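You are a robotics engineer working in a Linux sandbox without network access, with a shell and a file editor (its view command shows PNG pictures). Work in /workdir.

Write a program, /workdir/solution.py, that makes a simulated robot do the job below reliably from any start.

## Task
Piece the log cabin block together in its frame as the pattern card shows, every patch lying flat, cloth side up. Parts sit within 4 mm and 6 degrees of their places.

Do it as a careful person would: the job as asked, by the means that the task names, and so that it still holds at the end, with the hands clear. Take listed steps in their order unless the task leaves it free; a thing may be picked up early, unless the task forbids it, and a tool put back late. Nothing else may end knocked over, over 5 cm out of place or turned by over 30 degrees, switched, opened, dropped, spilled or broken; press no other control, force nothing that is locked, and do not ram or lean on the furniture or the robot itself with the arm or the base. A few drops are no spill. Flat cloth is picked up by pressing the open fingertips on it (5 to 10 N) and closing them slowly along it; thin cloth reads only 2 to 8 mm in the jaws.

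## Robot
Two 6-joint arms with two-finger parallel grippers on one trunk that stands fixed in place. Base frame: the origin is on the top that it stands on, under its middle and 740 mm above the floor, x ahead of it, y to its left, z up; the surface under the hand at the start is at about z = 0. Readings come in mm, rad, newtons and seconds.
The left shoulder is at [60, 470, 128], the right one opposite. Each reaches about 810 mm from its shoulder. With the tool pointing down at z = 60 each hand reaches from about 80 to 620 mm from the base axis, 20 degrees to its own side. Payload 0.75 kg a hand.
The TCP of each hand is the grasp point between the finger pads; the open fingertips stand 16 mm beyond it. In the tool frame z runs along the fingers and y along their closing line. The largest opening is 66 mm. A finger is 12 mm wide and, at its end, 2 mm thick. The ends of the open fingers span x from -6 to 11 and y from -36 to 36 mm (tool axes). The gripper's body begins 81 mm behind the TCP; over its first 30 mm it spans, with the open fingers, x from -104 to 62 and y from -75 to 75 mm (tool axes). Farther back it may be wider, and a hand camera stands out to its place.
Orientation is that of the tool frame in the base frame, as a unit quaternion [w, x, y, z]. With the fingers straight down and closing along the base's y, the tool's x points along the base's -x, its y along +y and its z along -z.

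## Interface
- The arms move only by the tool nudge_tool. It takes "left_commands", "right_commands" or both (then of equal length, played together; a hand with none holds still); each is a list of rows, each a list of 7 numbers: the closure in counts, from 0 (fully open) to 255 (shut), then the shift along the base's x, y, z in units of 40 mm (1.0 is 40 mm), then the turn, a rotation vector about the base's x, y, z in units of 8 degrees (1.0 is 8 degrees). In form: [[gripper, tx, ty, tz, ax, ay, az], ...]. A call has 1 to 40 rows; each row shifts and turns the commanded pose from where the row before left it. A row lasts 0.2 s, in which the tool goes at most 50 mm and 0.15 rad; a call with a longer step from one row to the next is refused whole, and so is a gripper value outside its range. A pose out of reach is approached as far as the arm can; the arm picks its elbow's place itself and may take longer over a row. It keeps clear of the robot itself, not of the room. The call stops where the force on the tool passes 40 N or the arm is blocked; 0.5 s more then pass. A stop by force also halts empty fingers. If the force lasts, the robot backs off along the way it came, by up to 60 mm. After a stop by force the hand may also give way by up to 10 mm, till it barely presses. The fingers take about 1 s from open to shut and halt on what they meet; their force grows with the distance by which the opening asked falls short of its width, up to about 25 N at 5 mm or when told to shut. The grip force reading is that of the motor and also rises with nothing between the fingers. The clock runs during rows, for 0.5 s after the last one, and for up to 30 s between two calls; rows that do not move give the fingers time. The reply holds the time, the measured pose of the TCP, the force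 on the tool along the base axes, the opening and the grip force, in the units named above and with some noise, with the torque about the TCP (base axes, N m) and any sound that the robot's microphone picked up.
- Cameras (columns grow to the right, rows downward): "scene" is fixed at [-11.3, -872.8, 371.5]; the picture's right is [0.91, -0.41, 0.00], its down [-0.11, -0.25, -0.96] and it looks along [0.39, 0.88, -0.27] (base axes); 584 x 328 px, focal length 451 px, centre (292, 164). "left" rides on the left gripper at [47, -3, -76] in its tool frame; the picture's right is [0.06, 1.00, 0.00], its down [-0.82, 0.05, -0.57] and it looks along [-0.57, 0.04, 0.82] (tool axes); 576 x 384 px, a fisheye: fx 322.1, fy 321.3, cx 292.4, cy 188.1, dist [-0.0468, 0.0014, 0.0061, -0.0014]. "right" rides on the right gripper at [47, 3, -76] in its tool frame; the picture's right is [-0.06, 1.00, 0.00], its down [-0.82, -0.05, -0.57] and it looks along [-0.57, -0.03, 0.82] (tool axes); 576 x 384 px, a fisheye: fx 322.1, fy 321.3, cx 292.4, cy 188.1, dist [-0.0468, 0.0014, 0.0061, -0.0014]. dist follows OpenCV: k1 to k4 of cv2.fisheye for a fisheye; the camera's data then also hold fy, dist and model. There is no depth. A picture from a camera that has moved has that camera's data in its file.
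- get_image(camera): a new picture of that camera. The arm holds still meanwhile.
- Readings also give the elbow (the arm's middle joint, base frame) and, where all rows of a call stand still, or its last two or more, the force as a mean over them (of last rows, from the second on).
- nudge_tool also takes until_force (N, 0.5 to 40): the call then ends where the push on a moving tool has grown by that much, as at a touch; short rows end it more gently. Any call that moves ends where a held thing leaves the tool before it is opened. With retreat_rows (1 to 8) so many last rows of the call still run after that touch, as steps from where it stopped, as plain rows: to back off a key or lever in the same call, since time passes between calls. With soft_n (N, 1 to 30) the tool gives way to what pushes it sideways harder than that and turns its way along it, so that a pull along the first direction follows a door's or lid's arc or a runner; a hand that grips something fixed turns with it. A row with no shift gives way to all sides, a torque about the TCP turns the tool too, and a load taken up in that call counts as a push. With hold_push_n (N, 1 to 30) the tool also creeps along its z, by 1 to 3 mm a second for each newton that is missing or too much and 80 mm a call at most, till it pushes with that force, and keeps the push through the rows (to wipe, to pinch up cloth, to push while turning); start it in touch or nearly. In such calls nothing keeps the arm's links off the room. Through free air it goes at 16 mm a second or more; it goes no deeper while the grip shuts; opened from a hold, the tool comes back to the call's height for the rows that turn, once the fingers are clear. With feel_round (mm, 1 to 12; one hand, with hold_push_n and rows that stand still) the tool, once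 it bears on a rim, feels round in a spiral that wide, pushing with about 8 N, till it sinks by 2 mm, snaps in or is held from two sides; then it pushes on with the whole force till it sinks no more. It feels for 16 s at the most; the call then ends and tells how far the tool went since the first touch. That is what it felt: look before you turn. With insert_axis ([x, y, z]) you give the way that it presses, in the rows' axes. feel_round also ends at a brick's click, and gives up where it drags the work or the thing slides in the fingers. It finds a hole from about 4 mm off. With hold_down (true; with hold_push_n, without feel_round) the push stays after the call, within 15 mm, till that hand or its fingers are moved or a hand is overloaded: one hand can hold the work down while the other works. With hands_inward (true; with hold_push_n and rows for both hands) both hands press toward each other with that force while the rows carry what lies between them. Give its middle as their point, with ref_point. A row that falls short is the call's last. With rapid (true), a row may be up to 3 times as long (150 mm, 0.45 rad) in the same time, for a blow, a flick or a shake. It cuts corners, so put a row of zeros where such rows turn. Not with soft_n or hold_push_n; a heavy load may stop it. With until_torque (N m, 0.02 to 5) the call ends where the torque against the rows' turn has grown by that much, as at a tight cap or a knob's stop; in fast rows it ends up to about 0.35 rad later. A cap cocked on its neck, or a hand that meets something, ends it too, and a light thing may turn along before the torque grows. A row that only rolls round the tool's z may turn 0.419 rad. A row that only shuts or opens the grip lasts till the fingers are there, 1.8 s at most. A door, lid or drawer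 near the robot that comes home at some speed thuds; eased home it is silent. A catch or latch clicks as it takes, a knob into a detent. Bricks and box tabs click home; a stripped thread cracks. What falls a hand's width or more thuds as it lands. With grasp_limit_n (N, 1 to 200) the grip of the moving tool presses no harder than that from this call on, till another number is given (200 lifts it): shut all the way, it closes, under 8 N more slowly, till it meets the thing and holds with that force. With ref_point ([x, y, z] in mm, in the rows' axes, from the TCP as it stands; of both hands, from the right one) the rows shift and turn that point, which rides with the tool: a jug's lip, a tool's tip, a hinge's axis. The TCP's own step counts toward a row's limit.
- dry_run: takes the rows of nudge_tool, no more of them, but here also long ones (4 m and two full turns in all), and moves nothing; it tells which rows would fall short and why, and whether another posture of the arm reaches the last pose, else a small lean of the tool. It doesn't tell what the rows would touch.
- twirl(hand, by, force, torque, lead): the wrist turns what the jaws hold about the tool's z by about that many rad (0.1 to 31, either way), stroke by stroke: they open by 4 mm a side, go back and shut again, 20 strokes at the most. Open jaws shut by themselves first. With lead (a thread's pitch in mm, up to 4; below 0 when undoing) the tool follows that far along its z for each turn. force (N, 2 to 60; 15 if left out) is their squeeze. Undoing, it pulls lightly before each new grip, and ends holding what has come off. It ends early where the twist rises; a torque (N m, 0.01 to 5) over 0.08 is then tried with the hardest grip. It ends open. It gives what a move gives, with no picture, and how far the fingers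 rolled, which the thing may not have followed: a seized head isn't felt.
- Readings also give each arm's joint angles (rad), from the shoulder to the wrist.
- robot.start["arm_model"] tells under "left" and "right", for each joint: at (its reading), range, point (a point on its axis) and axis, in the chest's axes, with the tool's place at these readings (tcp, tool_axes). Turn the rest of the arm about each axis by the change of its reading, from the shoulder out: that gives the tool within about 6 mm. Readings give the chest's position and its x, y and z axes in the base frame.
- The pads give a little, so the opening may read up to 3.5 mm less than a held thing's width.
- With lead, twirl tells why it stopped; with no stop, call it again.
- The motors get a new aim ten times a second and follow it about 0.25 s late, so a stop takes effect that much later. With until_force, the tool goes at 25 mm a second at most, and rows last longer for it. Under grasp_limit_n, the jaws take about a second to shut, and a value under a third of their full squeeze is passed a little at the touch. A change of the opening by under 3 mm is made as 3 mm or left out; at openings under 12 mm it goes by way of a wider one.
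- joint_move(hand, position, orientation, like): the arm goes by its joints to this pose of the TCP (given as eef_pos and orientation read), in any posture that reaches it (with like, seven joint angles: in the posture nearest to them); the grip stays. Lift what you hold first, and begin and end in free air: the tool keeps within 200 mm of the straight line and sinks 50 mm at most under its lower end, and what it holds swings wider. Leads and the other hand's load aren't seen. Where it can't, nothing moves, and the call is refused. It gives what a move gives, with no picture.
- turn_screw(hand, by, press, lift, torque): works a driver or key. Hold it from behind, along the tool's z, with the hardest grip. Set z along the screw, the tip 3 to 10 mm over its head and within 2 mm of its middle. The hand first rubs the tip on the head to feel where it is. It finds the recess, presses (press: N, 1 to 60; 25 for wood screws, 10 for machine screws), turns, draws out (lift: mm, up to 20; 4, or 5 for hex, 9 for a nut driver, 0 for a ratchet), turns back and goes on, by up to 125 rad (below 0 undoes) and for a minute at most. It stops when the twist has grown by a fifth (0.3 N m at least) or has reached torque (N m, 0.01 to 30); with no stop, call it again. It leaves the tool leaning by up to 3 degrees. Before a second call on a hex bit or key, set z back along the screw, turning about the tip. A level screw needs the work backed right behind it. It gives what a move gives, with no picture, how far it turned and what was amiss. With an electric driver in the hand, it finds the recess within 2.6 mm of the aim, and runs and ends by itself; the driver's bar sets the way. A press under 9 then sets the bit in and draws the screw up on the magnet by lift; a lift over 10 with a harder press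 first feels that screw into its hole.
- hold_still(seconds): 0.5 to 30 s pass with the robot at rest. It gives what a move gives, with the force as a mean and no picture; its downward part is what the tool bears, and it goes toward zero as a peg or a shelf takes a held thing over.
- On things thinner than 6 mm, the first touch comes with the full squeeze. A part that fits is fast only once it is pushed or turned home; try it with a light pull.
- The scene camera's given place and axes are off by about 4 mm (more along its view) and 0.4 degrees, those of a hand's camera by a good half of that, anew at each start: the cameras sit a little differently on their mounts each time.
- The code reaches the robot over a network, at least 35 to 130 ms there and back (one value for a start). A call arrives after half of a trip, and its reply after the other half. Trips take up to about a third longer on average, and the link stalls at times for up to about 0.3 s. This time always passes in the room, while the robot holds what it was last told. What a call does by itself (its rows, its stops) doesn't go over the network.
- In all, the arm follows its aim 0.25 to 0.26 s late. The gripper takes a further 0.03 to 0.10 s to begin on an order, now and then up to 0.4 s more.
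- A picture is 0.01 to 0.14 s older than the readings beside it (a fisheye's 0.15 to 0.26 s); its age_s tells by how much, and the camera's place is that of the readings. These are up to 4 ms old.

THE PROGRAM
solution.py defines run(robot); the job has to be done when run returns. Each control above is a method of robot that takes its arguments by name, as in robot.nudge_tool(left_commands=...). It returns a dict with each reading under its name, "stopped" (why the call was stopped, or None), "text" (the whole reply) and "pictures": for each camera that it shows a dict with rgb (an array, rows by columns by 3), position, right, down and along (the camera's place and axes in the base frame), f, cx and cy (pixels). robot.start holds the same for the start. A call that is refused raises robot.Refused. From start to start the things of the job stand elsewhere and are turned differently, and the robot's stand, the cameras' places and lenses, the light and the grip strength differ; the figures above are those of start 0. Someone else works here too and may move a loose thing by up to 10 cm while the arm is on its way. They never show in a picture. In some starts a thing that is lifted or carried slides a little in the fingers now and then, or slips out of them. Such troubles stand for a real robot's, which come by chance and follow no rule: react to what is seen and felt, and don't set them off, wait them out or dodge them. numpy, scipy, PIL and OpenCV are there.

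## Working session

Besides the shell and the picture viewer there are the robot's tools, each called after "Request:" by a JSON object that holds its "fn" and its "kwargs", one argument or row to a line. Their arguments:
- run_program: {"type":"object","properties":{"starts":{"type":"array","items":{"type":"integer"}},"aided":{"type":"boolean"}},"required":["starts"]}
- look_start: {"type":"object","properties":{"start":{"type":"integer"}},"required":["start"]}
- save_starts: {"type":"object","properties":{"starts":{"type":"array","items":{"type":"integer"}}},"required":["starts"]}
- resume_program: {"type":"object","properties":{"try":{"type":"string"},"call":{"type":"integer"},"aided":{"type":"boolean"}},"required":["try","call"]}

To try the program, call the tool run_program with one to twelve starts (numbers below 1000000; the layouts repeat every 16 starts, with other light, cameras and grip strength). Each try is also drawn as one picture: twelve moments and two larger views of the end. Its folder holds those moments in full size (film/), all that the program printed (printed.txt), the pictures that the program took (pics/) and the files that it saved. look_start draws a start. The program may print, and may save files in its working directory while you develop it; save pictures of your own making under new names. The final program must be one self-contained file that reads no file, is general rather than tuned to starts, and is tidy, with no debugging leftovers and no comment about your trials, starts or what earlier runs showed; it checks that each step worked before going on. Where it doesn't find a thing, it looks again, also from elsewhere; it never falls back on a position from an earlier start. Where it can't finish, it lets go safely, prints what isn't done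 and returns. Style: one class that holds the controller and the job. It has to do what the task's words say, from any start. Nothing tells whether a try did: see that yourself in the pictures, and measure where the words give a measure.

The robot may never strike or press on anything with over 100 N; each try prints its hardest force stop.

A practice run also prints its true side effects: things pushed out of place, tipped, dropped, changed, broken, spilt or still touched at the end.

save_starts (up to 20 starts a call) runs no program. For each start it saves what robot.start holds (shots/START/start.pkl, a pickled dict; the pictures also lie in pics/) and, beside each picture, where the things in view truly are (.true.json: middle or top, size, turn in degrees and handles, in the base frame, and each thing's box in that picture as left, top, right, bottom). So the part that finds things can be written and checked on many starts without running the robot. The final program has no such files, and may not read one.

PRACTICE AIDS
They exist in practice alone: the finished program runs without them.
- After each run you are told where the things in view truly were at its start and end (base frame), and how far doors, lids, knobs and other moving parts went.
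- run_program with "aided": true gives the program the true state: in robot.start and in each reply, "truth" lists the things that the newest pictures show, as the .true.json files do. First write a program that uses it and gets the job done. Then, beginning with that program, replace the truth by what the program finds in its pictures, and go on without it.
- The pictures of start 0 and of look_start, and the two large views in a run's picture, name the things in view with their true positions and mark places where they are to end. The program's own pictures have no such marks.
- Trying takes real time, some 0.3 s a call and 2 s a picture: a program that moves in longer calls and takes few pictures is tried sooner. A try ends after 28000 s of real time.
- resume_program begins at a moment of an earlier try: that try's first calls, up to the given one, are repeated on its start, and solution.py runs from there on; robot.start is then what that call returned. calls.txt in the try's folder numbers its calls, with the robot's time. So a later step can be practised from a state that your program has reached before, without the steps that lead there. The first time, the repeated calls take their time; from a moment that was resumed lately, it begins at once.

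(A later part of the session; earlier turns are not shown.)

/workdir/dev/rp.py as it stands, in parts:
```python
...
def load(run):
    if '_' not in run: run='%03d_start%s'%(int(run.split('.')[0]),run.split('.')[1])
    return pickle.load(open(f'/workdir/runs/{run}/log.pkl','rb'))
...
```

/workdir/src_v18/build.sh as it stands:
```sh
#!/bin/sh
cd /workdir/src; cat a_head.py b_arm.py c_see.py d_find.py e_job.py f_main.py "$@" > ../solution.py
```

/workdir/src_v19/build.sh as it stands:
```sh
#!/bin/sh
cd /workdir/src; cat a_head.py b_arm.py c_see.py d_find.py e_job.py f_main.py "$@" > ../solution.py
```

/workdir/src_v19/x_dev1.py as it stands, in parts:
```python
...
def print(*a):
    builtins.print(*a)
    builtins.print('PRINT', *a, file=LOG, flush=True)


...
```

View /workdir/runs/045_start302/film.png

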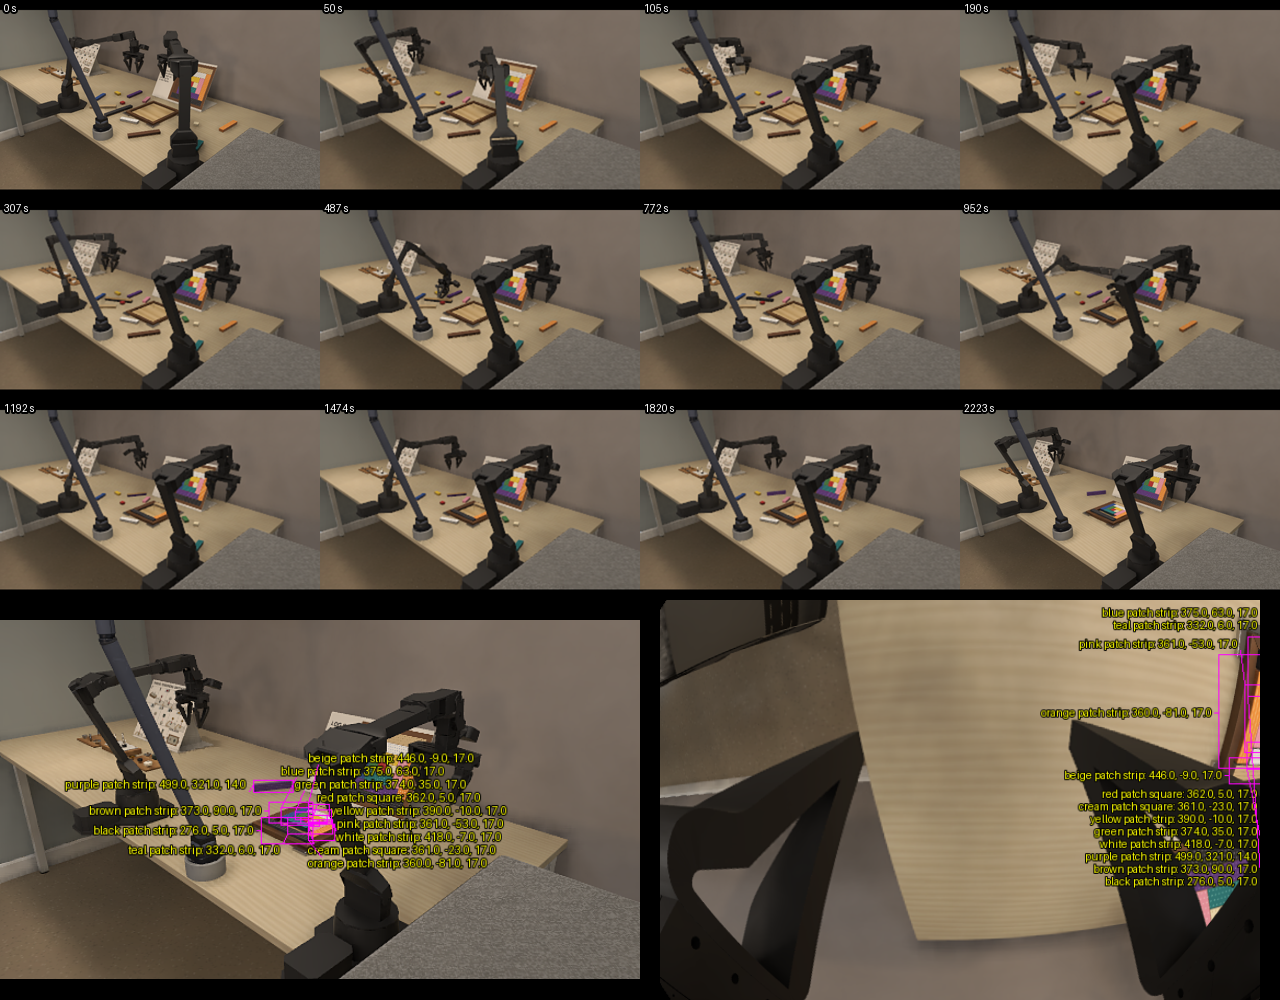

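```bash
cd /workdir; cat src/e_job.py
```

```text
    # ---------------------------------------------------------------- planning

    def heights(self, points, without, level=np.inf):
        """The height of whatever lies at these places, but for one patch and what lies above its level."""
        above = np.r_[points[:, :2].mean(0), 1e5]
        directions = np.c_[points[:, :2], np.full(len(points), THICK)] - above
        directions /= np.linalg.norm(directions, axis=1, keepdims=True)
        boxes = [box for box in self.boxes() if box.body is not without and box.pose[0][2] < level + 5]
        heights = above[2] + directions[:, 2] * cast(above, directions, boxes)[2]
        return heights + BEVEL[2] * (heights > FLOOR + 2)

    def finger_room(self, pose, opening, patch):
        """How far the hand, from shut on a patch to this opening, keeps above everything else."""
        section = [(y, TIP[2]) for y in np.linspace(patch.half[1] + 0.5, opening / 2 + 3, 6)]
        section += [(opening / 2 + 3 + up / 2, TIP[2] - up) for up in (8, 16, 32)]
        points = [(x, y, z) for x in (-5, 0, 4, 8, 13) for y, z in section]
        points += [(x, opening / 2 + 30, -52) for x in (-28, 0, 28)]
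        points = carry(pose, np.vstack([points, np.multiply(points, (1, -1, 1)), HAND_BODY]))
        return (points[:, 2] - self.heights(points, patch)).min()

    @staticmethod
    def holds(patch):
        """Ways to hold a patch: their cost, the opening and the tool's pose in the patch's axes."""
        alongs = [along for along in (0, -12, 12, -24, 24) if abs(along) < patch.half[0] - 12]
        grips = ((0, 19, GRIP_DEPTH), (1.5, 8, GRIP_DEPTH), (4, 8, GRIP_DEPTH - 3))
        for lean, along, (cost, play, depth) in itertools.product(np.radians(range(-25, 26, 5)), alongs, grips):
            axes = tool_axes(0, lean)
            tip = np.array([along, 0, patch.half[2] - depth + 2 * abs(np.sin(lean))])
            yield SimpleNamespace(cost=cost + (lean / 0.26) ** 2 + (along / 15) ** 2,
                                  opening=2 * patch.half[1] + play, pose=(tip - axes @ TIP, axes))

    def effort(self, arm, patch, pose, hold, opening=None):
        """The strain of holding a patch so at a pose; with an opening, the fingers need room for it."""
        tool = compose(pose, hold.pose)
        strain = self.strain(arm, tool, opening or FULL_OPENING)
        return np.inf if strain < np.inf and opening and self.finger_room(tool, opening, patch) < 1 else strain

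    def stance(self, arm, patch, pose, hold, taking):
        """The least effort among a patch's look-alike turns at a pose, and that turn."""
        spins = np.arange(0, 2 * np.pi - 0.1, np.pi / 2 if patch.half[0] == patch.half[1] else np.pi)
        return min((self.effort(arm, patch, spun(pose, spin), hold, taking and hold.opening), spin) for spin in spins)

    def can_take(self, patch, pose):
        """Whether a hand gets its fingers round a patch at this pose, in an ordinary way."""
        return any(self.stance(arm, patch, pose, hold, True)[0] < np.inf
                   for arm in self.arms for hold in self.holds(patch) if hold.cost < 2.5)

    def cheapest(self, arm, patch, start, goals):
        """For each goal, the arm's cheapest way to move the patch there from the start."""
        takes = [(hold, *self.stance(arm, patch, start, hold, start is patch.pose)) for hold in self.holds(patch)]
        takes.sort(key=lambda take: take[0].cost + take[1])
        for goal in goals:
            best = SimpleNamespace(cost=np.inf)
            for hold, strain, spin in takes:
                if hold.cost + strain >= best.cost or np.linalg.norm(goal[0] - arm.shoulder) > 700:
                    break
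                end_strain, end_spin = self.stance(arm, patch, goal, hold, False)
                if hold.cost + strain + end_strain < best.cost:
                    best = SimpleNamespace(cost=hold.cost + strain + end_strain, arm=arm, hold=hold, spin=spin,
                                           goal=spun(goal, end_spin), finish=self.lay)
            yield best

    def surroundings(self, patch, pose, margin=FINGER_ROOM):
        """The heights under a patch at this pose and within a margin round it."""
        grid = lattice(np.linspace(-1, 1, 4 + 2 * patch.cells), np.linspace(-1, 1, 5), 0)
        points = carry(pose, grid * (patch.half + margin))
        return np.maximum(self.heights(points, patch), FLOOR * self.on_bracket(points))

    def free_spots(self, patch, poses, margin=FINGER_ROOM):
        """The poses among these at which the patch has the table or the frame's floor to itself."""
        for pose in poses:
            heights = self.surroundings(patch, pose, margin)
            if np.ptp(heights) < 1 and heights.max() < FLOOR + 1:
                yield raised(pose, heights.mean())

    def shared_spots(self, patch):
        """Free spots between the two arms."""
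        grid = lattice(range(-14, 12), range(-20, 21), range(0, 180, 45)) * [PITCH / 2, PITCH / 2, np.radians(1)]
        poses = [compose(self.frame.pose, lying(patch, *spot)) for spot in grid]
        return list(self.free_spots(patch, [pose for pose in poses if abs(pose[0][1]) < 140]))

    def slot_pose(self, patch):
        return compose(self.frame.pose, lying(patch, *patch.slot, FLOOR))

    def plan(self, patch):
        """A patch's next move: to its slot, or first to where the other arm can take it; or None."""
        slot = self.slot_pose(patch)
        moves = [next(self.cheapest(arm, patch, patch.pose, [slot])) for arm in self.arms]
        if min(move.cost for move in moves) > 3:
            spots = self.shared_spots(patch)
            onward = np.min([[move.cost for move in self.cheapest(arm, patch, slot, spots)]
                             for arm in self.arms], axis=0)
            for arm in self.arms:
                for move, rest in zip(self.cheapest(arm, patch, patch.pose, spots), onward):
                    move.cost, move.finish = move.cost + rest + 3, self.set_down
                    moves.append(move)
        best = min(moves, key=by_cost)
        return best if best.cost < np.inf else None

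    @staticmethod
    def drawn_back(tilted, distance):
        """A tilted patch's pose, moved level by this distance toward the hand that holds it."""
        return tilted[0] + distance * tilted[1][:, 2] * [1, 1, 0] / np.sin(ROLL), tilted[1]

    def plan_roll(self, patch):
        """The move that stands a patch on an edge, its side at +y turning to the top; or None."""
        tilt = turn([ROLL, 0, 0])
        edge = (np.array([0, 0, np.abs(tilt[2]) @ patch.half - patch.half[2]]), tilt)
        best = SimpleNamespace(cost=np.inf)
        for arm in self.arms:
            grid = lattice(range(250, 501, 50), arm.shoulder[1] * np.linspace(0.4, 1.2, 7), AROUND)
            goals = [compose(spot, edge) for spot in self.free_spots(patch, [lying(patch, *spot) for spot in grid])]
            for spin in (0, np.pi):
                start = spun(patch.pose, spin)
                take, hold = min(((hold.cost + self.effort(arm, patch, start, hold, hold.opening), hold)
                                  for hold in self.holds(patch)), key=lambda option: option[0])
                for goal in goals:
                    cost = take + np.linalg.norm(goal[0] - patch.pose[0]) / 300
                    if cost < best.cost:
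                        cost += max(self.effort(arm, patch, spun(pose, spin), hold, 2 * patch.half[1] + 2)
                                    for pose in (goal, self.drawn_back(goal, 24)))
                    if cost < best.cost:
                        best = SimpleNamespace(cost=cost, arm=arm, hold=hold, spin=spin, goal=spun(goal, spin),
                                               finish=self.roll_over)
        return best if best.cost < np.inf else None

    def plan_drag(self, points, shift):
        """The easiest way to press on one of these points of a patch's top and draw it along by a shift."""
        options = []
        for arm, point, yaw, lean in itertools.product(self.arms, points, AROUND, np.radians(range(-30, 41, 10))):
            slip = 0.7 if lean else 0.15  # only upright fingers bear on their pads
            stroke, axes = shift * min(1 / (1 - slip), WIDTH / np.hypot(*shift)), tool_axes(yaw, lean)
            pose = point - np.r_[slip * stroke / 2, 0] - axes @ TIP, axes
            cost = (self.strain(arm, pose, 0) + 8 * slip + (lean / 0.26) ** 2 + np.linalg.norm(point - points[0]) / 40
                    + (arm is not self.active) + 0.2 * abs(wrap(yaw - heading_of(self.tool(arm)), 2 * np.pi)))
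            options.append(SimpleNamespace(cost=cost, arm=arm, pose=pose, stroke=stroke, shift=(1 - slip) * stroke))
        return min(options, key=by_cost)

    def in_frame(self, pose):
        return compose(invert(self.frame.pose), pose)

    def outward(self, patch):
        """The step by which a patch is to lie outside its slot, to leave room for those to come inside it."""
        if all(self.seated(other) for other in self.patches if other.cells < patch.cells or other.cells == 1):
            return np.zeros(2)
        place, half = np.array(patch.slot[:2]), np.abs(about_z(patch.slot[2]) @ patch.half)[:2]
        rounds = np.round(np.abs(place) / PITCH).astype(int)
        return np.sign(place) * np.take(OUTWARD, rounds) * (half < PITCH / 2)

    def squared(self, patch, place, axes):
        """The pose of a patch at this place on the frame's floor, square with the frame and nearest to these axes."""
        yaw = np.pi / 2 * round((yaw_of(axes) - yaw_of(self.frame.pose[1])) / (np.pi / 2))
        return compose(self.frame.pose, lying(patch, *place, yaw, FLOOR))

    def way_in(self, patch, axes):
        """Where a patch goes down between its neighbours, and where it is then to lie."""
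        place = np.array(patch.slot[:2])
        half = np.abs(about_z(patch.slot[2]) @ patch.half)[:2]
        low, high = half - INNER, INNER - half
        for other in self.patches:
            if other is not patch and other.pose is not None:
                points = carry(self.in_frame(other.pose), corners(other.half))[:, :2]
                first, last = points.min(0), points.max(0)
                for axis, across in ((0, 1), (1, 0)):
                    if max(first[across] - place[across], place[across] - last[across]) < half[across] - 6:
                        if first[axis] + last[axis] < 2 * place[axis]:
                            low[axis] = max(low[axis], last[axis] + half[axis])
                        else:
                            high[axis] = min(high[axis], first[axis] - half[axis])
        home, poses = place + self.outward(patch), []
        for gap, stray in ((4.0, 4.0), (0.5, 2.2)):
            gap = np.minimum(gap, (high - low) / 2)
            spot = np.clip(np.clip(home, low + gap, high - gap), place - stray, place + stray)
            poses.append(self.squared(patch, spot, axes))
        return poses

    def misplacement(self, patch):
        """How far a patch is shifted (in the frame's axes) and turned from its slot."""
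        position, axes = self.in_frame(patch.pose)
        period = np.pi / 2 if patch.cells == 1 else np.pi
        return position[:2] - patch.slot[:2], abs(wrap(yaw_of(axes) - patch.slot[2], period))

    def seated(self, patch):
        """Whether a patch is known to lie flat in its slot."""
        if patch.pose is None or patch.unsure or patch.holder or patch.up != "cloth":
            return False
        (shift, angle), flat = self.misplacement(patch), self.flat_pose(patch)
        return flat is not None and flat[0][2] < THICK + 1 and np.hypot(*shift) < 3.5 and angle < np.radians(4.5)

    def neat(self, patch):
        """Whether a seated patch may be left alone: it lies well, and leaves room for those to come inside it."""
        (shift, angle), outward = self.misplacement(patch), self.outward(patch)
        wanted = np.hypot(*outward)
        lack = wanted - shift @ outward / wanted + angle * patch.half[0] if wanted else 0
        is_last = patch.cells == 1 or any(self.seated(other) for other in self.patches if other.cells < patch.cells)
        return patch.drags > 3 or np.hypot(*shift) < 2.8 and (lack < 1.7 or is_last or patch.drags > 1)

    # ---------------------------------------------------------------- handling

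    def pick(self, patch, move):
        """Look at a patch closely, bring the fingers down round it and take it."""
        arm = move.arm

        def grip_pose(above):
            return compose(spun(patch.pose, move.spin), raised(move.hold.pose, above))

        def check(doubt):
            self.loosen(patch, doubt * RESTING)
            if not self.look(arm, patch):
                self.lose(patch, "is not where it was")

        patch.balks += 1
        self.face([arm], patch.pose[0], 160 + patch.half[0], heading_of(grip_pose(0)), 0.5)
        check(2.0)
        self.set_opening(arm, move.hold.opening)
        self.travel(arm, self.within_reach(arm, grip_pose(GRIP_DEPTH + 20)))
        check(0.7)
        margin = min(3, move.hold.opening / 2 - patch.half[1] - 2)
        self.settle(arm, grip_pose(GRIP_DEPTH + 6), 0.7 * margin, 3, tries=3)
        patch.unsure = True
        self.land(arm, grip_pose(0), 1.5)
        self.set_opening(arm, 0)
        opening = arm.opening
        if abs(opening - 2 * patch.half[1] + 1.5) > 4:
            self.set_opening(arm, max(opening + 6, move.hold.opening))
            self.lose(patch, f"measures {opening} mm between the fingers")
        position, axes = compose(invert(self.tool(arm)), spun(patch.pose, move.spin))
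        position[1] = 0
        self.put(patch, (position, about_y(np.arctan2(-axes[2, 0], axes[0, 0]))), (1, 0.6, 0.5, 0.02, 0.02, 0.015))
        patch.holder, patch.balks, arm.load = arm, 0, patch

    def watch(self, patch, doubt):
        """Measure how a patch sits in the fingers; it may have slid."""
        view, fits = self.snap(patch.holder), []
        for wider in (doubt, 4, 9):
            self.loosen(patch, wider * HELD)
            fits.append(self.match(view))
            if self.confirms(fits[-1], patch):
                return self.keep(fits[-1])
        if not self.confirms(fits[0], patch, ends=patch.cells == 1, least=0.35):
            raise Trouble(f"the {patch.name} patch is not seen in the fingers")
        return self.keep(fits[0])

    @staticmethod
    def holding(patch, pose, lift):
        """The tool's pose that has the held patch so high over a pose."""
        return compose(raised(pose, lift), invert(patch.pose))

    def bring_over(self, patch, pose):
        """Carry the held patch to above a pose."""
        lift = CARRY_HEIGHT - carry(pose, corners(patch.half))[:, 2].min()
        self.travel(patch.holder, self.within_reach(patch.holder, self.holding(patch, pose, lift)))

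    def let_go(self, patch):
        """Open the fingers a little and draw them up."""
        arm, (position, axes) = patch.holder, self.pose_of(patch)
        patch.holder = arm.load = None
        self.put(patch, lying(patch, *position[:2], yaw_of(axes), self.heights(position[None], patch)[0]), RESTING)
        self.set_opening(arm, 2 * patch.half[1] + 7)
        self.glide(arm, raised(self.tool(arm), 14))
        arm.grip = 0
        self.rise(arm)

    def set_down(self, patch, pose):
        """Put the held patch down at a free spot."""
        self.bring_over(patch, pose)
        self.settle(patch.holder, self.holding(patch, pose, 12), 3, 3, tries=2)
        self.settle(patch.holder, self.holding(patch, pose, 1.5), 3, 1.5, tries=2)
        self.let_go(patch)

    def roll_over(self, patch, pose):
        """Stand the held patch on its edge; as the hand draws back, the upper finger pushes it over."""
        arm = patch.holder
        self.bring_over(patch, pose)
        self.watch(patch, 2.0)
        self.settle(arm, self.holding(patch, pose, 8), 3, 2, tries=3)
        self.land(arm, self.holding(patch, pose, 0), 3)
        steps = [self.holding(patch, self.drawn_back(pose, distance), -3) for distance in (0, 11, 24)]
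        self.glide(arm, steps[0], learn=False)
        patch.roll_axis = np.cross([0, 0, 1], pose[1][:, 2])
        self.forget(patch, self.drawn_back(pose, 10)[0])
        self.set_opening(arm, 2 * patch.half[1] + 3)
        for step in steps[1:]:
            self.glide(arm, step, learn=False)
        self.rise(arm)

    def lay(self, patch, goal):
        """Let the held patch into its slot: a long one with one end first, up to the wall there."""
        arm, slide = patch.holder, 2.5 * (patch.cells > 2)
        entry, rest = self.way_in(patch, goal[1])

        def tipped(end, along, lift, rise=0.0):
            pivot, axes = patch.half * [end, 0, -1], about_y(end * rise / (2 * patch.half[0]))
            return self.holding(patch, compose(entry, (pivot - axes @ pivot + [end * along, 0, 0], axes)), lift)

        end = min((1, -1), key=lambda end: self.strain(arm, tipped(end, 0, 0, THICK), WIDTH, 0))
        self.bring_over(patch, entry)
        for doubt, margin in ((2.0, 1.5), (0.8, 0.7)):
            self.watch(patch, doubt)
            entry, rest = self.way_in(patch, goal[1])
            self.settle(arm, tipped(end, -slide, THICK + 4), margin, 2, tries=5)
        lift = max(1.2, 1.5 - self.finger_room(self.holding(patch, rest, 0), WIDTH + 7, patch))
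        if slide:
            for along, rise in ((-slide, THICK + 3 - lift), (slide, THICK + 3 - lift), (slide, 0)):
                self.glide(arm, tipped(end, along, lift, rise), learn=False)
        else:
            self.settle(arm, tipped(end, 0, lift), 2.5, 2, tries=2)
        self.settle(arm, self.holding(patch, rest, lift), 0.7, 1.2, tries=4)
        self.let_go(patch)
        for other in self.patches:
            other.waiting = False
            if self.seated(other):
                self.loosen(other, 0.5 * RESTING / [1, 1, 5, 1, 1, other.cells])

    def stroke(self, arm, pose, stroke):
        """From just above a pose, press the fingertips down, draw them along level and lift them."""
        depth = np.clip(PRESS * softness(arm, arm.joints), 1.5, 8)
        for deeper in (0, 1.5, 3):
            self.glide(arm, raised(pose, -depth - deeper), learn=False)
            if arm.force[2] > PRESS:
                break
        pressed, lead = self.tool(arm), np.zeros(2)
        for _ in range(6):
            rest = stroke - (carry(self.tool(arm), TIP) - carry(pressed, TIP))[:2]
            if rest @ stroke < 0.3 * np.hypot(*stroke):
                break
            lead += rest
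            self.glide(arm, shifted(pressed, np.r_[lead, -depth, 0, 0, 0]), learn=False)
        self.glide(arm, raised(self.tool(arm), 12), learn=False)

    def drag(self, patch, points, shift):
        """Draw a patch along under the shut fingertips, which press on one of these points."""
        move, patch.balks = self.plan_drag(points, shift), 0
        if move.cost == np.inf:
            raise Trouble(f"no hand reaches the {patch.name} patch")
        arm = move.arm
        self.take_turn(arm)
        self.rise(arm)
        self.set_opening(arm, 0)
        self.travel(arm, self.within_reach(arm, raised(move.pose, 35)))
        self.look(arm)
        patch.unsure = True
        self.land(arm, raised(move.pose, 5), 1.5)
        self.stroke(arm, move.pose, move.stroke)
        patch.pose = shifted(patch.pose, np.r_[move.shift, 0, 0, 0, 0])
        self.rise(arm)

    @staticmethod
    def press_points(patch):
        """The middle of a patch's top and a point toward each end, in its own axes."""
        return lattice(np.array([0, -0.7, 0.7]) * (patch.half[0] - 13), 0, patch.half[2])

    def ease_in(self, patch):
        """Draw a patch that lies a little off, or is caught on an edge, into its slot."""
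        points, patch.drags = self.press_points(patch), patch.drags + 1
        tops, axes = carry(patch.pose, points), patch.pose[1]
        if self.flat_pose(patch) is None:
            shift = (carry(self.way_in(patch, axes)[1], points) - tops)[0, :2]
            return self.drag(patch, tops[:1], shift + 2.5 * axes[:2, 2] / np.hypot(*axes[:2, 2]))
        shifts = (carry(self.squared(patch, patch.slot[:2] + self.outward(patch), axes), points) - tops)[:, :2]
        worst = np.argmax(np.hypot(*shifts.T) + [1, 0, 0])
        self.drag(patch, tops[[worst]], shifts[worst])

    def ease_out(self, patch):
        """Draw a patch that the fingers cannot get round toward a place where they can."""
        def drawback(shift):
            poses = [shifted(patch.pose, np.r_[steps * shift, 0, 0, 0, 0]) for steps in (1, 2.5)]
            far = min(np.linalg.norm(poses[0][0] - arm.shoulder * [1, 0.7, 0] - [260, 0, 0]) for arm in self.arms)
            barred = sum(not self.can_take(patch, pose) for pose in poses)
            return self.surroundings(patch, poses[0]).sum() + far + 100 * barred

        shift = min((20 * about_z(angle)[:2, 0] for angle in AROUND), key=drawback)
        tops = carry(patch.pose, self.press_points(patch))
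        if self.plan_drag(tops, shift).cost > 8:  # only its rim may be within easy reach
            tops = carry(patch.pose, lattice((0, -1, 1), (0, -1, 1), 1) * (patch.half - [5, 5, 0]))
        self.drag(patch, tops, shift)
```

```bash
cd /workdir; cat dev/rp.py; cat dev/key.sh; cat src/x_dev1.py; cat src/x_run2.py; cat src/x_run10.py; ls runs/045_start302/pics | sed -n '1,6p;300,306p'
```

```text
"""replay recorded pictures against the current source"""
import sys,pickle,copy,types,numpy as np,cv2,glob,functools
from mont import mont
def source(extra=()):
    import os
    parts=['a_head','b_arm','c_see','d_find','e_job','f_main','x_dev1']+list(extra)
    m=types.ModuleType('S'); src=''.join(open(f'/workdir/src/{p}.py').read() for p in parts); open('/tmp/S.py','w').write(src); exec(compile(src,'/tmp/S.py','exec'),m.__dict__); m.time=types.SimpleNamespace(sleep=lambda t:None,process_time=lambda:0); return m
S=source()
@functools.lru_cache(2)
def load(run):
    if '_' not in run: run='%03d_start%s'%(int(run.split('.')[0]),run.split('.')[1])
    return pickle.load(open(f'/workdir/runs/{run}/log.pkl','rb'))
def entry(run,n): return [e for e in load(run) if e['n']>=n][0]
class One:
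    def __init__(s,e): s.e=e
    def get_image(s,camera):
        p=dict(s.e['picture']); p['rgb']=cv2.imdecode(p['rgb'],1); return {'pictures':{camera:p}}
def restore(e,after=False):
    q=S.Quilter.__new__(S.Quilter); q.__dict__.update(copy.deepcopy(e['state'])); q.robot=One(e)
    for p in q.patches:
        vars(p).setdefault('waiting',False); vars(p).setdefault('balks',0)
        p.cloth=np.array(S.CLOTHS[p.name][1]); vars(p).update(S.shape(p,getattr(p,'up','cloth')))
    for a in q.arms: a.lens=dict(e['picture'],rgb=np.zeros((384,576,3))); a.blind=None
    q.P={p.name:p for p in q.patches}
    arm=[a for a in q.arms if a.name==e['arm']][0]
    if after and 'after' in e:
        for a,x in zip(q.arms,e['after']['errors']): a.errors=x.copy()
        for b in [q.frame,*q.patches]: b.pose=e['after']['poses'][b.name]
    return q,q.snap(arm)
def draw(q,view,fit,scale=1,gamma=0.8):
    im=(255*(view.lens['rgb'][...,::-1]/255)**gamma).astype(np.uint8); im=cv2.resize(im,None,fx=scale,fy=scale,interpolation=cv2.INTER_CUBIC)
    if hasattr(fit,'outline'):
        o=fit.outline; u=o.pixels[:,2]+o.normals*fit.moved[:,None]
        for p,t,s in zip(u,fit.trust,fit.seen):
            if s: cv2.circle(im,tuple(((p+.5)*scale-.5).round().astype(int).tolist()),1,(0,255,0) if t>0.5 else (0,0,255),-1)
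    return im
#!/bin/sh
# key lines of a log: key.sh 017_start2 [from-call [to-call]]
python3 - "$@" <<'P'
import sys,re
a=sys.argv[1:]; lo=int(a[1]) if len(a)>1 else 0; hi=int(a[2]) if len(a)>2 else 1e9
n=0; trials=[]; last=None; rep=0
for l in open(f'/workdir/runs/{a[0]}/say.txt'):
    l=l.rstrip(); m=re.match(r'\[\d+ #(\d+)\]',l)
    if m: n=int(m.group(1))
    if not lo<=n<=hi: continue
    if '  trial' in l: trials.append((float(l.split('-> ')[1].split()[0]),l)); continue
    if re.search(r'  travel|  settle|  glide| match |  guesses|  sight|BELIED|WATCH|FOUND|  card| END ',l): continue
    if trials:
        trials.sort(); print(trials[0][1].split('] ',1)[1]); other=[t for t in trials if t[1].split('trial')[1][:9]!=trials[0][1].split('trial')[1][:9]]
        if other: print(other[0][1].split('] ',1)[1])
        trials=[]
    l=re.sub(r"np.float64|array|'name': '[a-z ]*', |'size': \[[^\]]*\], |, 'foot.*| err \[.*",'',l); l=re.sub(r'\.0\b','',l); l=re.sub(r'(?<=\d)\.(?=[ \]])','',l); l=re.sub(' +',' ',l)[:150]
    if l==last or l.startswith('STOP') and False: rep+=1; continue
    last=l; print(l)
P


# ---- development harness
import pickle, copy, traceback, builtins
np.set_printoptions(suppress=True, linewidth=200, precision=2)
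ORDER = "red cream yellow green teal pink white blue purple orange beige brown black".split()
LOG = open('say.txt', 'w')


def print(*a):
    builtins.print(*a)
    builtins.print('PRINT', *a, file=LOG, flush=True)


class Spy:
    def __init__(self, robot):
        self.r, self.start, self.truth, self.t, self.n = robot, robot.start, {}, 0, 0
        self.note(robot.start)
        self.Refused = robot.Refused

    def note(self, reply):
        if 'truth' in reply:
            self.truth.update({t['name'].split()[0]: t for t in reply['truth']})
        self.t = reply.get('t', self.t)
        if reply.get('stopped'):
            builtins.print('STOP', reply['stopped'], file=LOG)
        self.reply = reply if 'left_contact_force' in reply else getattr(self, 'reply', None)
        return reply

    def __getattr__(self, name):
        if name == 'reply':
            raise AttributeError
        def call(**kw):
            self.n += 1
            return self.note(getattr(self.r, name)(**kw))
        return call


def sup(fit):
    return ' '.join(k[:3] + ':' + ''.join('-' if s is None else str(min(9, int(s * 10))) for s in v) for k, v in sorted(fit.support.items()))


class Dev(Quilter):
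    def __init__(self, robot):
        super().__init__(Spy(robot))
        self.record, self.idents = [], []

    def say(self, *a):
        builtins.print('[%.0f #%d]' % (self.robot.t, self.robot.n), *a, file=LOG, flush=True)

    def snap(self, arm):
        view = super().snap(arm)
        state = copy.deepcopy({k: v for k, v in self.__dict__.items() if k in ('arms', 'frame', 'patches', 'doubt', 'card', 'active')}, {id(x): None for a in self.arms for x in (a.lens, a.blind)})
        picture = dict(view.lens); picture['rgb'] = cv2.imencode('.png', picture['rgb'])[1]
        self.record.append(dict(n=self.robot.n, arm=arm.name, picture=picture, state=state, truth=dict(self.robot.truth)))
        return view

    def match(self, view, frame_seen=None):
        fit = super().match(view, frame_seen)
        d = twist_to(self.camera(view), camera_pose(view.arm, view.joints, view.arm.errors + fit.change[view.arm.index]))
        if not self.hush: self.say('match', view.arm.name[0], 'dcam', d[:3].round(1), (d[3:] * 1e3).round(0), 'sh%.0f' % (100 * fit.share), sup(fit))
        return fit

    def keep(self, fit):
        super().keep(fit)
        self.record[-1]['after'] = dict(errors=[a.errors.copy() for a in self.arms], poses={b.name: b.pose for b in [self.frame, *self.patches]})
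        return fit

    def compare(self, what, patch):
        t = self.robot.truth.get(patch.name)
        if patch.pose is None:
            return self.say(what, patch.name, 'unknown', t)
        pose = self.pose_of(patch)
        n = pose[1][:, 2]
        text = patch.up + ' est %s yaw %.1f tilt %.1f' % (pose[0].round(1), np.degrees(yaw_of(pose[1])), np.degrees(np.arccos(n[2])))
        if patch.holder:
            text += ' held %s' % patch.pose[0].round(1)
        elif patch.slot is not None and np.hypot(*self.misplacement(patch)[0]) < 30:
            text += ' off %s' % self.misplacement(patch)[0].round(1)
        if t:
            text += ' | true %s %s tilt %s err %s' % (t['centre'], t['yaw'], t['tilt'], (pose[0] - t['centre']).round(1))
        self.say(what, patch.name, text)

    def watch(self, patch, doubt):
        super().watch(patch, doubt)
        self.compare('WATCH', patch)

    def measure(self, patch):
        try:
            super().measure(patch)
        finally:
            self.compare('MEASURED', patch)

    def find(self, patch):
        super().find(patch)
        self.compare('FOUND', patch)

    def guesses(self, view, patch, *a):
        self.quiet = True
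        g = super().guesses(view, patch, *a)
        self.quiet = False
        self.say('  guesses', patch.name, ' '.join('%s %.2f%s' % (x.up, x.cost, x.pose[0].round()) for x in g))
        return g

    quiet = False

    def try_out(self, patch, up, pose, views):
        self.hush, c = True, 0
        g = super().try_out(patch, up, pose, views)
        self.hush = False
        t = self.robot.truth.get(patch.name)
        self.say('  trial', 'T' if t and np.linalg.norm(g.pose[0] - t['centre']) < 12 else ' ', '%-5s %.2f -> %.2f' % (g.up, c, g.cost), g.pose[0].round(), 'tilt %.0f' % np.degrees(np.arccos(g.pose[1][2, 2])))
        return g

    def identify(self, patch, point, veer, limit):
        self.say('IDENTIFY', patch.name, point.round(), veer)
        self.idents.append((self.robot.n, patch.name, point))
        return super().identify(patch, point, veer, limit)

    hush = False

    def print_belies(self, view, patch):
        b = super().print_belies(view, patch)
        return b

    def plan_roll(self, patch):
        t = time.process_time()
        move = super().plan_roll(patch)
        self.say('==== ROLL', patch.name, patch.up, move and (move.arm.name, round(move.cost, 1), move.goal[0].round(), np.degrees(yaw_of(move.goal[1])).round()), '%.1fs' % (time.process_time() - t))
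        return move

    def sight_patches(self, view, patches, height, *a):
        best = super().sight_patches(view, patches, height, *a)
        if not self.quiet: self.say('  sight', height, ' '.join('%s %.2f%s' % (p.name[:3], c, pose[0][:2].round()) for p, (c, pose) in zip(patches, best) if c < 1.55))
        return best

    def sight_card(self, view, feet):
        b = super().sight_card(view, feet)
        self.say('  card %.2f hidden %.2f' % (b.cost, b.hidden), np.round(b.foot, 2), all(np.allclose(s, dict(zip(ORDER, log_cabin(3, 1)))[p.name]) for s, p in zip(b.slots, self.patches)))
        return b

    def plan(self, patch):
        t = time.process_time()
        move = super().plan(patch)
        if move:
            self.say('====', patch.name, move.arm.name, 'cost %.1f' % move.cost, move.finish.__name__, 'lean %.0f' % np.degrees(np.arcsin(move.hold.pose[1][0, 2])), move.hold.pose[0], move.hold.opening, move.goal[0].round(), '%.1fs' % (time.process_time() - t))
        else:
            self.say('====', patch.name, 'no plan')
        return move

    def drag(self, patch, point, shift):
        self.say('DRAG', patch.name, point[0], shift)
        super().drag(patch, point, shift)

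    def settle(self, arm, pose, level=0.6, height=1.2, tries=6, learn=True):
        self.trace = []
        try:
            ok = super().settle(arm, pose, level, height, tries, learn)
            self.say('  settle', ok, ' '.join(self.trace))
        finally:
            self.trace = None
        return ok

    trace = None

    def glide(self, arm, pose, learn=True, **k):
        super().glide(arm, pose, learn, **k)
        d = twist_to(pose, self.tool(arm))
        if self.trace is not None:
            self.trace.append('(%.1f %.1f %.1f|%.0f)' % (*d[:3], 1e3 * d[5]))
        elif not learn:
            self.say('  glide', d[:3].round(1), (1e3 * d[3:]).round(), self.robot.reply.get(arm.name + '_contact_force'))

    def travel(self, arm, goal):
        super().travel(arm, goal)
        d = twist_to(tool_pose(arm, goal, arm.errors), self.tool(arm))
        self.say('  travel', arm.name[0], self.tool(arm)[0].round(0), 'err', d[:3].round(1), (d[3:] * 1e3).round(0))

    def save(self):
        pickle.dump(self.record, open('log.pkl', 'wb'))
        pickle.dump(self.idents, open('idents.pkl', 'wb'))
        for p in self.patches:
            self.compare('END', p)


def run(robot):
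    q = Dev(robot)
    try:
        q.run()
    except Exception:
        print(traceback.format_exc())
    finally:
        q.save()


def run(robot):
    q = resumed(robot)
    P = {p.name: p for p in q.patches}
    try:
        q.read(robot.start)
        for arm in q.arms:
            q.aim_afresh(arm)
            arm.grip = 0
        for p in q.patches:
            p.tries = p.drags = 0
            q.loosen(p, 1.5 * RESTING)
        P['orange'].unsure = False
        for _ in range(3):
            q.sew()
            if q.inspect():
                break
        q.withdraw()
    except Exception:
        print(traceback.format_exc())
    finally:
        q.save()
000_left.json
000_left.png
000_right.json
000_right.png
000_scene.json
000_scene.png
462_left.png
465_left.json
465_left.png
471_left.json
471_left.png
473_left.json
473_left.png
```

```bash
cd /workdir; cp solution.py final_v19.py; cd src; ./build.sh x_dev1.py x_run2.py; cd ..; cat dev/mont.py | head -30; python3 - <<'P'
import json,glob,numpy as np,re
T={int(l.split()[0]):float(l.split()[1]) for l in open('runs/045_start302/calls.txt')}
for f in sorted(glob.glob('runs/045_start302/pics/*_left.json'),key=lambda f:int(f.split('/')[-1].split('_')[0])):
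    n=int(f.split('/')[-1].split('_')[0])
    if 440<n<560:
        j=json.load(open(f)); p=np.array(j['position']); a=np.array(j['along'])
        print(n,T.get(n),p.round(),(p-a*p[2]/a[2]).round())
P
```

```text
import sys,cv2,numpy as np
def mont(ims,cols=3):
    h=max(i.shape[0] for i in ims); w=max(i.shape[1] for i in ims)
    ims=[cv2.copyMakeBorder(i,0,h-i.shape[0],0,w-i.shape[1],0) for i in ims]
    while len(ims)%cols: ims.append(ims[0]*0)
    return np.vstack([np.hstack(ims[i:i+cols]) for i in range(0,len(ims),cols)])
if __name__=='__main__':
    ims=[]
    for f in sys.argv[3:]:
        i=cv2.imread(f); cv2.putText(i,f.split('/')[-1],(5,i.shape[0]-8),0,0.5,(0,255,255),1); ims.append(i)
    cv2.imwrite(sys.argv[1],mont(ims,int(sys.argv[2])))
446 983.1 [310.  90. 140.] [505. 104.   0.]
448 987.7 [307.  89. 114.] [465. 101.  -0.]
458 998.6 [309.  92. 131.] [491. 105.   0.]
460 1000.9 [361. 156. 274.] [340. 181.   0.]
462 1007.5 [121. 378. 226.] [231. 281.   0.]
465 1016.8 [186. 309. 144.] [222. 280.   0.]
471 1022.8 [450. -24. 162.] [441.  41.   0.]
473 1025.7 [450. -28. 138.] [442.  28.   0.]
484 1070.5 [454. -24. 160.] [448.  36.   0.]
486 1076.6 [452. 155. 230.] [455. -68.   0.]
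519 1152.0 [376. 319. 213.] [516. 329.   0.]
522 1161.4 [442. 313. 132.] [527. 331.   0.]
529 1168.7 [478. 225. 302.] [404.  95.   0.]
531 1179.1 [346. 160. 345.] [497. 181.   0.]
533 1181.1 [457.  89. 284.] [405. 225.   0.]
534 1186.6 [458.  89. 282.] [405. 225.   0.]
538 1207.0 [535. 345. 237.] [413. 132.   0.]
540 1217.3 [391. 314. 214.] [513. 249.   0.]
543 1223.1 [448. 280. 134.] [521. 234.   0.]
549 1229.9 [453. 384. 135.] [595. 215.   0.]
558 1242.1 [540. 406. 292.] [472. 282.   0.]
```

Request:
{"fn": "run_program", "kwargs": {
  "starts": [302],
  "aided": true
}}

```text
start 302: the program ran to its end; ended at 931 s after 495 calls; force stops 0; side effects: none; picture: runs/046_start302/film.png
truly, at the start (base frame, mm): red patch square middle [319.0, 252.0, 9.0], turned 90.0 degrees; cream patch square middle [414.0, -275.0, 9.0], turned -62.0 degrees; yellow patch strip middle [405.0, 419.0, 9.0], turned -98.0 degrees; green patch strip middle [418.0, -195.0, 9.0], turned 60.0 degrees; teal patch strip middle [247.0, -408.0, 9.0], turned -165.0 degrees; pink patch strip middle [465.0, 179.0, 9.0], turned -156.0 degrees; white patch strip middle [189.0, 22.0, 9.0], turned -70.0 degrees; blue patch strip middle [277.0, 451.0, 9.0], turned -155.0 degrees; purple patch strip middle [481.0, 317.0, 9.0], turned -173.0 degrees; orange patch strip middle [518.0, -411.0, 9.0], turned 177.0 degrees; beige patch strip middle [196.0, 293.0, 9.0], turned -45.0 degrees; brown patch strip middle [146.0, -148.0, 9.0], turned -30.0 degrees; black patch strip middle [229.0, 173.0, 9.0], turned -2.0 degrees; block frame middle [360.0, 5.0, 9.0], turned -90.0 degrees; pattern card middle [663.0, 18.0, 133.0], turned -89.0 degrees
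truly, at the end (base frame, mm): red patch square middle [362.0, 4.0, 17.0], turned -90.0 degrees; cream patch square middle [361.0, -26.0, 17.0], turned 0.0 degrees; yellow patch strip middle [390.0, -10.0, 17.0], turned -90.0 degrees; green patch strip middle [375.0, 34.0, 17.0], turned -180.0 degrees; teal patch strip middle [330.0, 4.0, 17.0], turned -90.0 degrees; pink patch strip middle [361.0, -54.0, 17.0], turned -180.0 degrees; white patch strip middle [419.0, -10.0, 17.0], turned 90.0 degrees; blue patch strip middle [375.0, 62.0, 17.0], turned -180.0 degrees; purple patch strip middle [303.0, 3.0, 17.0], turned 90.0 degrees; orange patch strip middle [361.0, -81.0, 17.0], turned -180.0 degrees; beige patch strip middle [446.0, -9.0, 17.0], turned 90.0 degrees; brown patch strip middle [373.0, 89.0, 17.0], turned 0.0 degrees; black patch strip middle [275.0, 4.0, 17.0], turned -90.0 degrees
the brown patch is not where it was
the blue patch slipped out of the fingers
the white patch slipped out of the fingers
The block is pieced together.
```

```bash
cd /workdir; python3 - <<'P'
import json,glob,numpy as np,re
T={int(l.split()[0]):float(l.split()[1]) for l in open('runs/045_start302/calls.txt')}
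out=[]
for f in sorted(glob.glob('runs/045_start302/pics/*_left.json'),key=lambda f:int(f.split('/')[-1].split('_')[0])):
    n=int(f.split('/')[-1].split('_')[0])
    if 30<n<440 or 556<n<850:
        j=json.load(open(f)); p=np.array(j['position']); a=np.array(j['along'])
        g=(p-a*p[2]/a[2]).round()
        out.append('%d:%.0fs z%.0f(%d,%d)'%(n,T.get(n),p[2],g[0],g[1]))
print('  '.join(out))
P
```

```text
50:121s z382(536,416)  52:132s z397(350,324)  55:140s z393(202,473)  58:143s z396(217,168)  61:147s z298(179,262)  64:155s z298(237,318)  66:161s z297(175,347)  67:165s z297(175,346)  72:190s z250(125,171)  75:200s z237(278,194)  78:204s z133(281,183)  85:216s z373(196,115)  88:220s z368(298,198)  90:222s z364(217,263)  91:224s z365(219,262)  96:236s z265(190,115)  98:242s z266(271,135)  101:261s z240(273,180)  104:271s z130(267,153)  111:281s z135(194,331)  124:301s z316(328,278)  126:307s z319(389,335)  128:313s z316(310,364)  129:313s z317(311,363)  133:336s z263(324,255)  136:341s z237(353,278)  139:345s z134(357,267)  145:354s z134(307,176)  156:378s z317(329,275)  159:398s z320(390,337)  161:400s z316(308,364)  162:404s z317(311,363)  166:407s z262(323,263)  168:410s z237(356,285)  172:416s z132(357,278)  178:423s z136(308,170)  188:462s z316(329,278)  190:464s z320(387,337)  192:468s z316(310,365)  193:469s z317(311,364)  197:474s z261(319,262)  199:477s z237(350,286)  202:482s z132(348,279)  209:489s z135(308,169)  219:530s z316(329,278)  222:534s z320(390,338)  224:538s z316(310,365)  225:538s z317(311,364)  229:543s z261(318,261)  231:546s z237(353,286)  234:550s z132(353,277)  240:560s z137(307,169)  252:602s z316(330,276)  254:604s z320(390,338)  256:606s z317(311,364)  257:608s z317(312,363)  261:613s z262(319,260)  263:616s z237(353,284)  266:620s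 z133(354,275)  272:635s z136(307,170)  282:667s z316(328,277)  284:669s z320(389,336)  286:674s z316(309,364)  287:674s z317(311,363)  291:680s z261(319,262)  293:682s z238(351,284)  296:688s z133(355,275)  302:727s z136(309,168)  312:740s z316(327,278)  314:745s z321(389,338)  316:747s z316(308,365)  317:748s z317(310,363)  321:753s z260(322,263)  323:756s z237(355,286)  326:766s z133(356,278)  332:788s z135(307,173)  341:799s z315(327,276)  344:805s z320(390,336)  346:808s z317(308,363)  347:808s z318(311,361)  350:811s z270(332,266)  353:814s z241(368,291)  356:817s z140(373,284)  362:831s z138(310,169)  372:850s z315(330,276)  374:855s z320(391,337)  377:864s z316(308,364)  378:865s z316(309,363)  381:876s z262(336,268)  383:889s z237(370,289)  386:892s z133(371,282)  392:898s z157(286,-45)  395:904s z134(286,-29)  407:916s z152(283,-45)  409:921s z278(439,32)  411:928s z200(147,-178)  414:932s z112(229,-177)  422:946s z324(184,-229)  434:964s z166(221,-139)  437:972s z113(260,-163)  558:1242s z292(472,282)  560:1244s z294(528,340)  562:1252s z291(454,364)  563:1252s z291(456,363)  567:1264s z236(456,171)  569:1285s z213(522,317)  572:1293s z132(537,310)  578:1299s z130(323,276)  588:1317s z290(474,282)  590:1327s z294(534,336)  593:1334s z290(460,361)  594:1335s z290(461,361)  597:1354s z236(457,170)  599:1365s z212(520,297)  602:1371s z133(531,287)  608:1378s z134(591,218)  619:1393s z292(473,282)  622:1404s z294(529,340)  624:1410s z290(454,364)  625:1410s z289(456,363)  628:1433s z237(457,170)  630:1440s z213(521,318)  633:1443s z132(535,310)  639:1455s z129(319,276)  650:1475s z292(475,281)  652:1481s z294(532,337)  654:1487s z291(460,362)  655:1487s z291(461,362)  658:1512s z235(458,175)  660:1517s z213(520,298)  663:1520s z134(531,289)  669:1529s z133(592,217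)  680:1549s z291(472,285)  682:1554s z294(528,339)  684:1569s z291(455,363)  685:1578s z291(456,362)  688:1585s z236(455,177)  690:1586s z212(520,323)  693:1590s z133(534,317)  699:1599s z131(322,276)  711:1647s z290(475,282)  713:1648s z293(532,338)  715:1650s z290(459,363)  716:1652s z290(461,362)  719:1655s z236(455,171)  721:1657s z212(519,297)  724:1663s z128(532,284)  730:1670s z132(548,169)  739:1710s z292(476,282)  741:1716s z294(534,336)  744:1719s z291(458,363)  745:1719s z290(460,361)  748:1723s z236(452,173)  750:1728s z212(516,300)  753:1731s z134(527,289)  759:1744s z134(591,216)  763:1755s z303(470,266)  765:1768s z304(531,325)  767:1778s z300(451,359)  768:1778s z299(452,358)  772:1788s z236(457,150)  774:1790s z212(523,294)  777:1794s z130(542,290)  785:1809s z128(657,358)  794:1850s z291(465,265)  796:1861s z294(521,319)  798:1867s z289(450,349)  799:1867s z289(452,347)  802:1870s z236(461,189)  804:1873s z213(525,313)  807:1880s z131(535,305)  814:1886s z135(594,215)  823:1908s z291(472,282)  825:1911s z294(529,338)  827:1912s z291(455,363)  828:1914s z290(456,362)  831:1923s z235(458,170)  833:1925s z214(523,316)  836:1928s z134(537,309)  842:1933s z127(320,277)
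```

```bash
cd /workdir; d=runs/045_start302/pics; python3 dev/mont.py /tmp/m.png 3 $d/569_left.png $d/572_left.png $d/578_left.png $d/599_left.png $d/602_left.png $d/608_left.png $d/630_left.png $d/633_left.png $d/639_left.png
```

```text
(no output)
```

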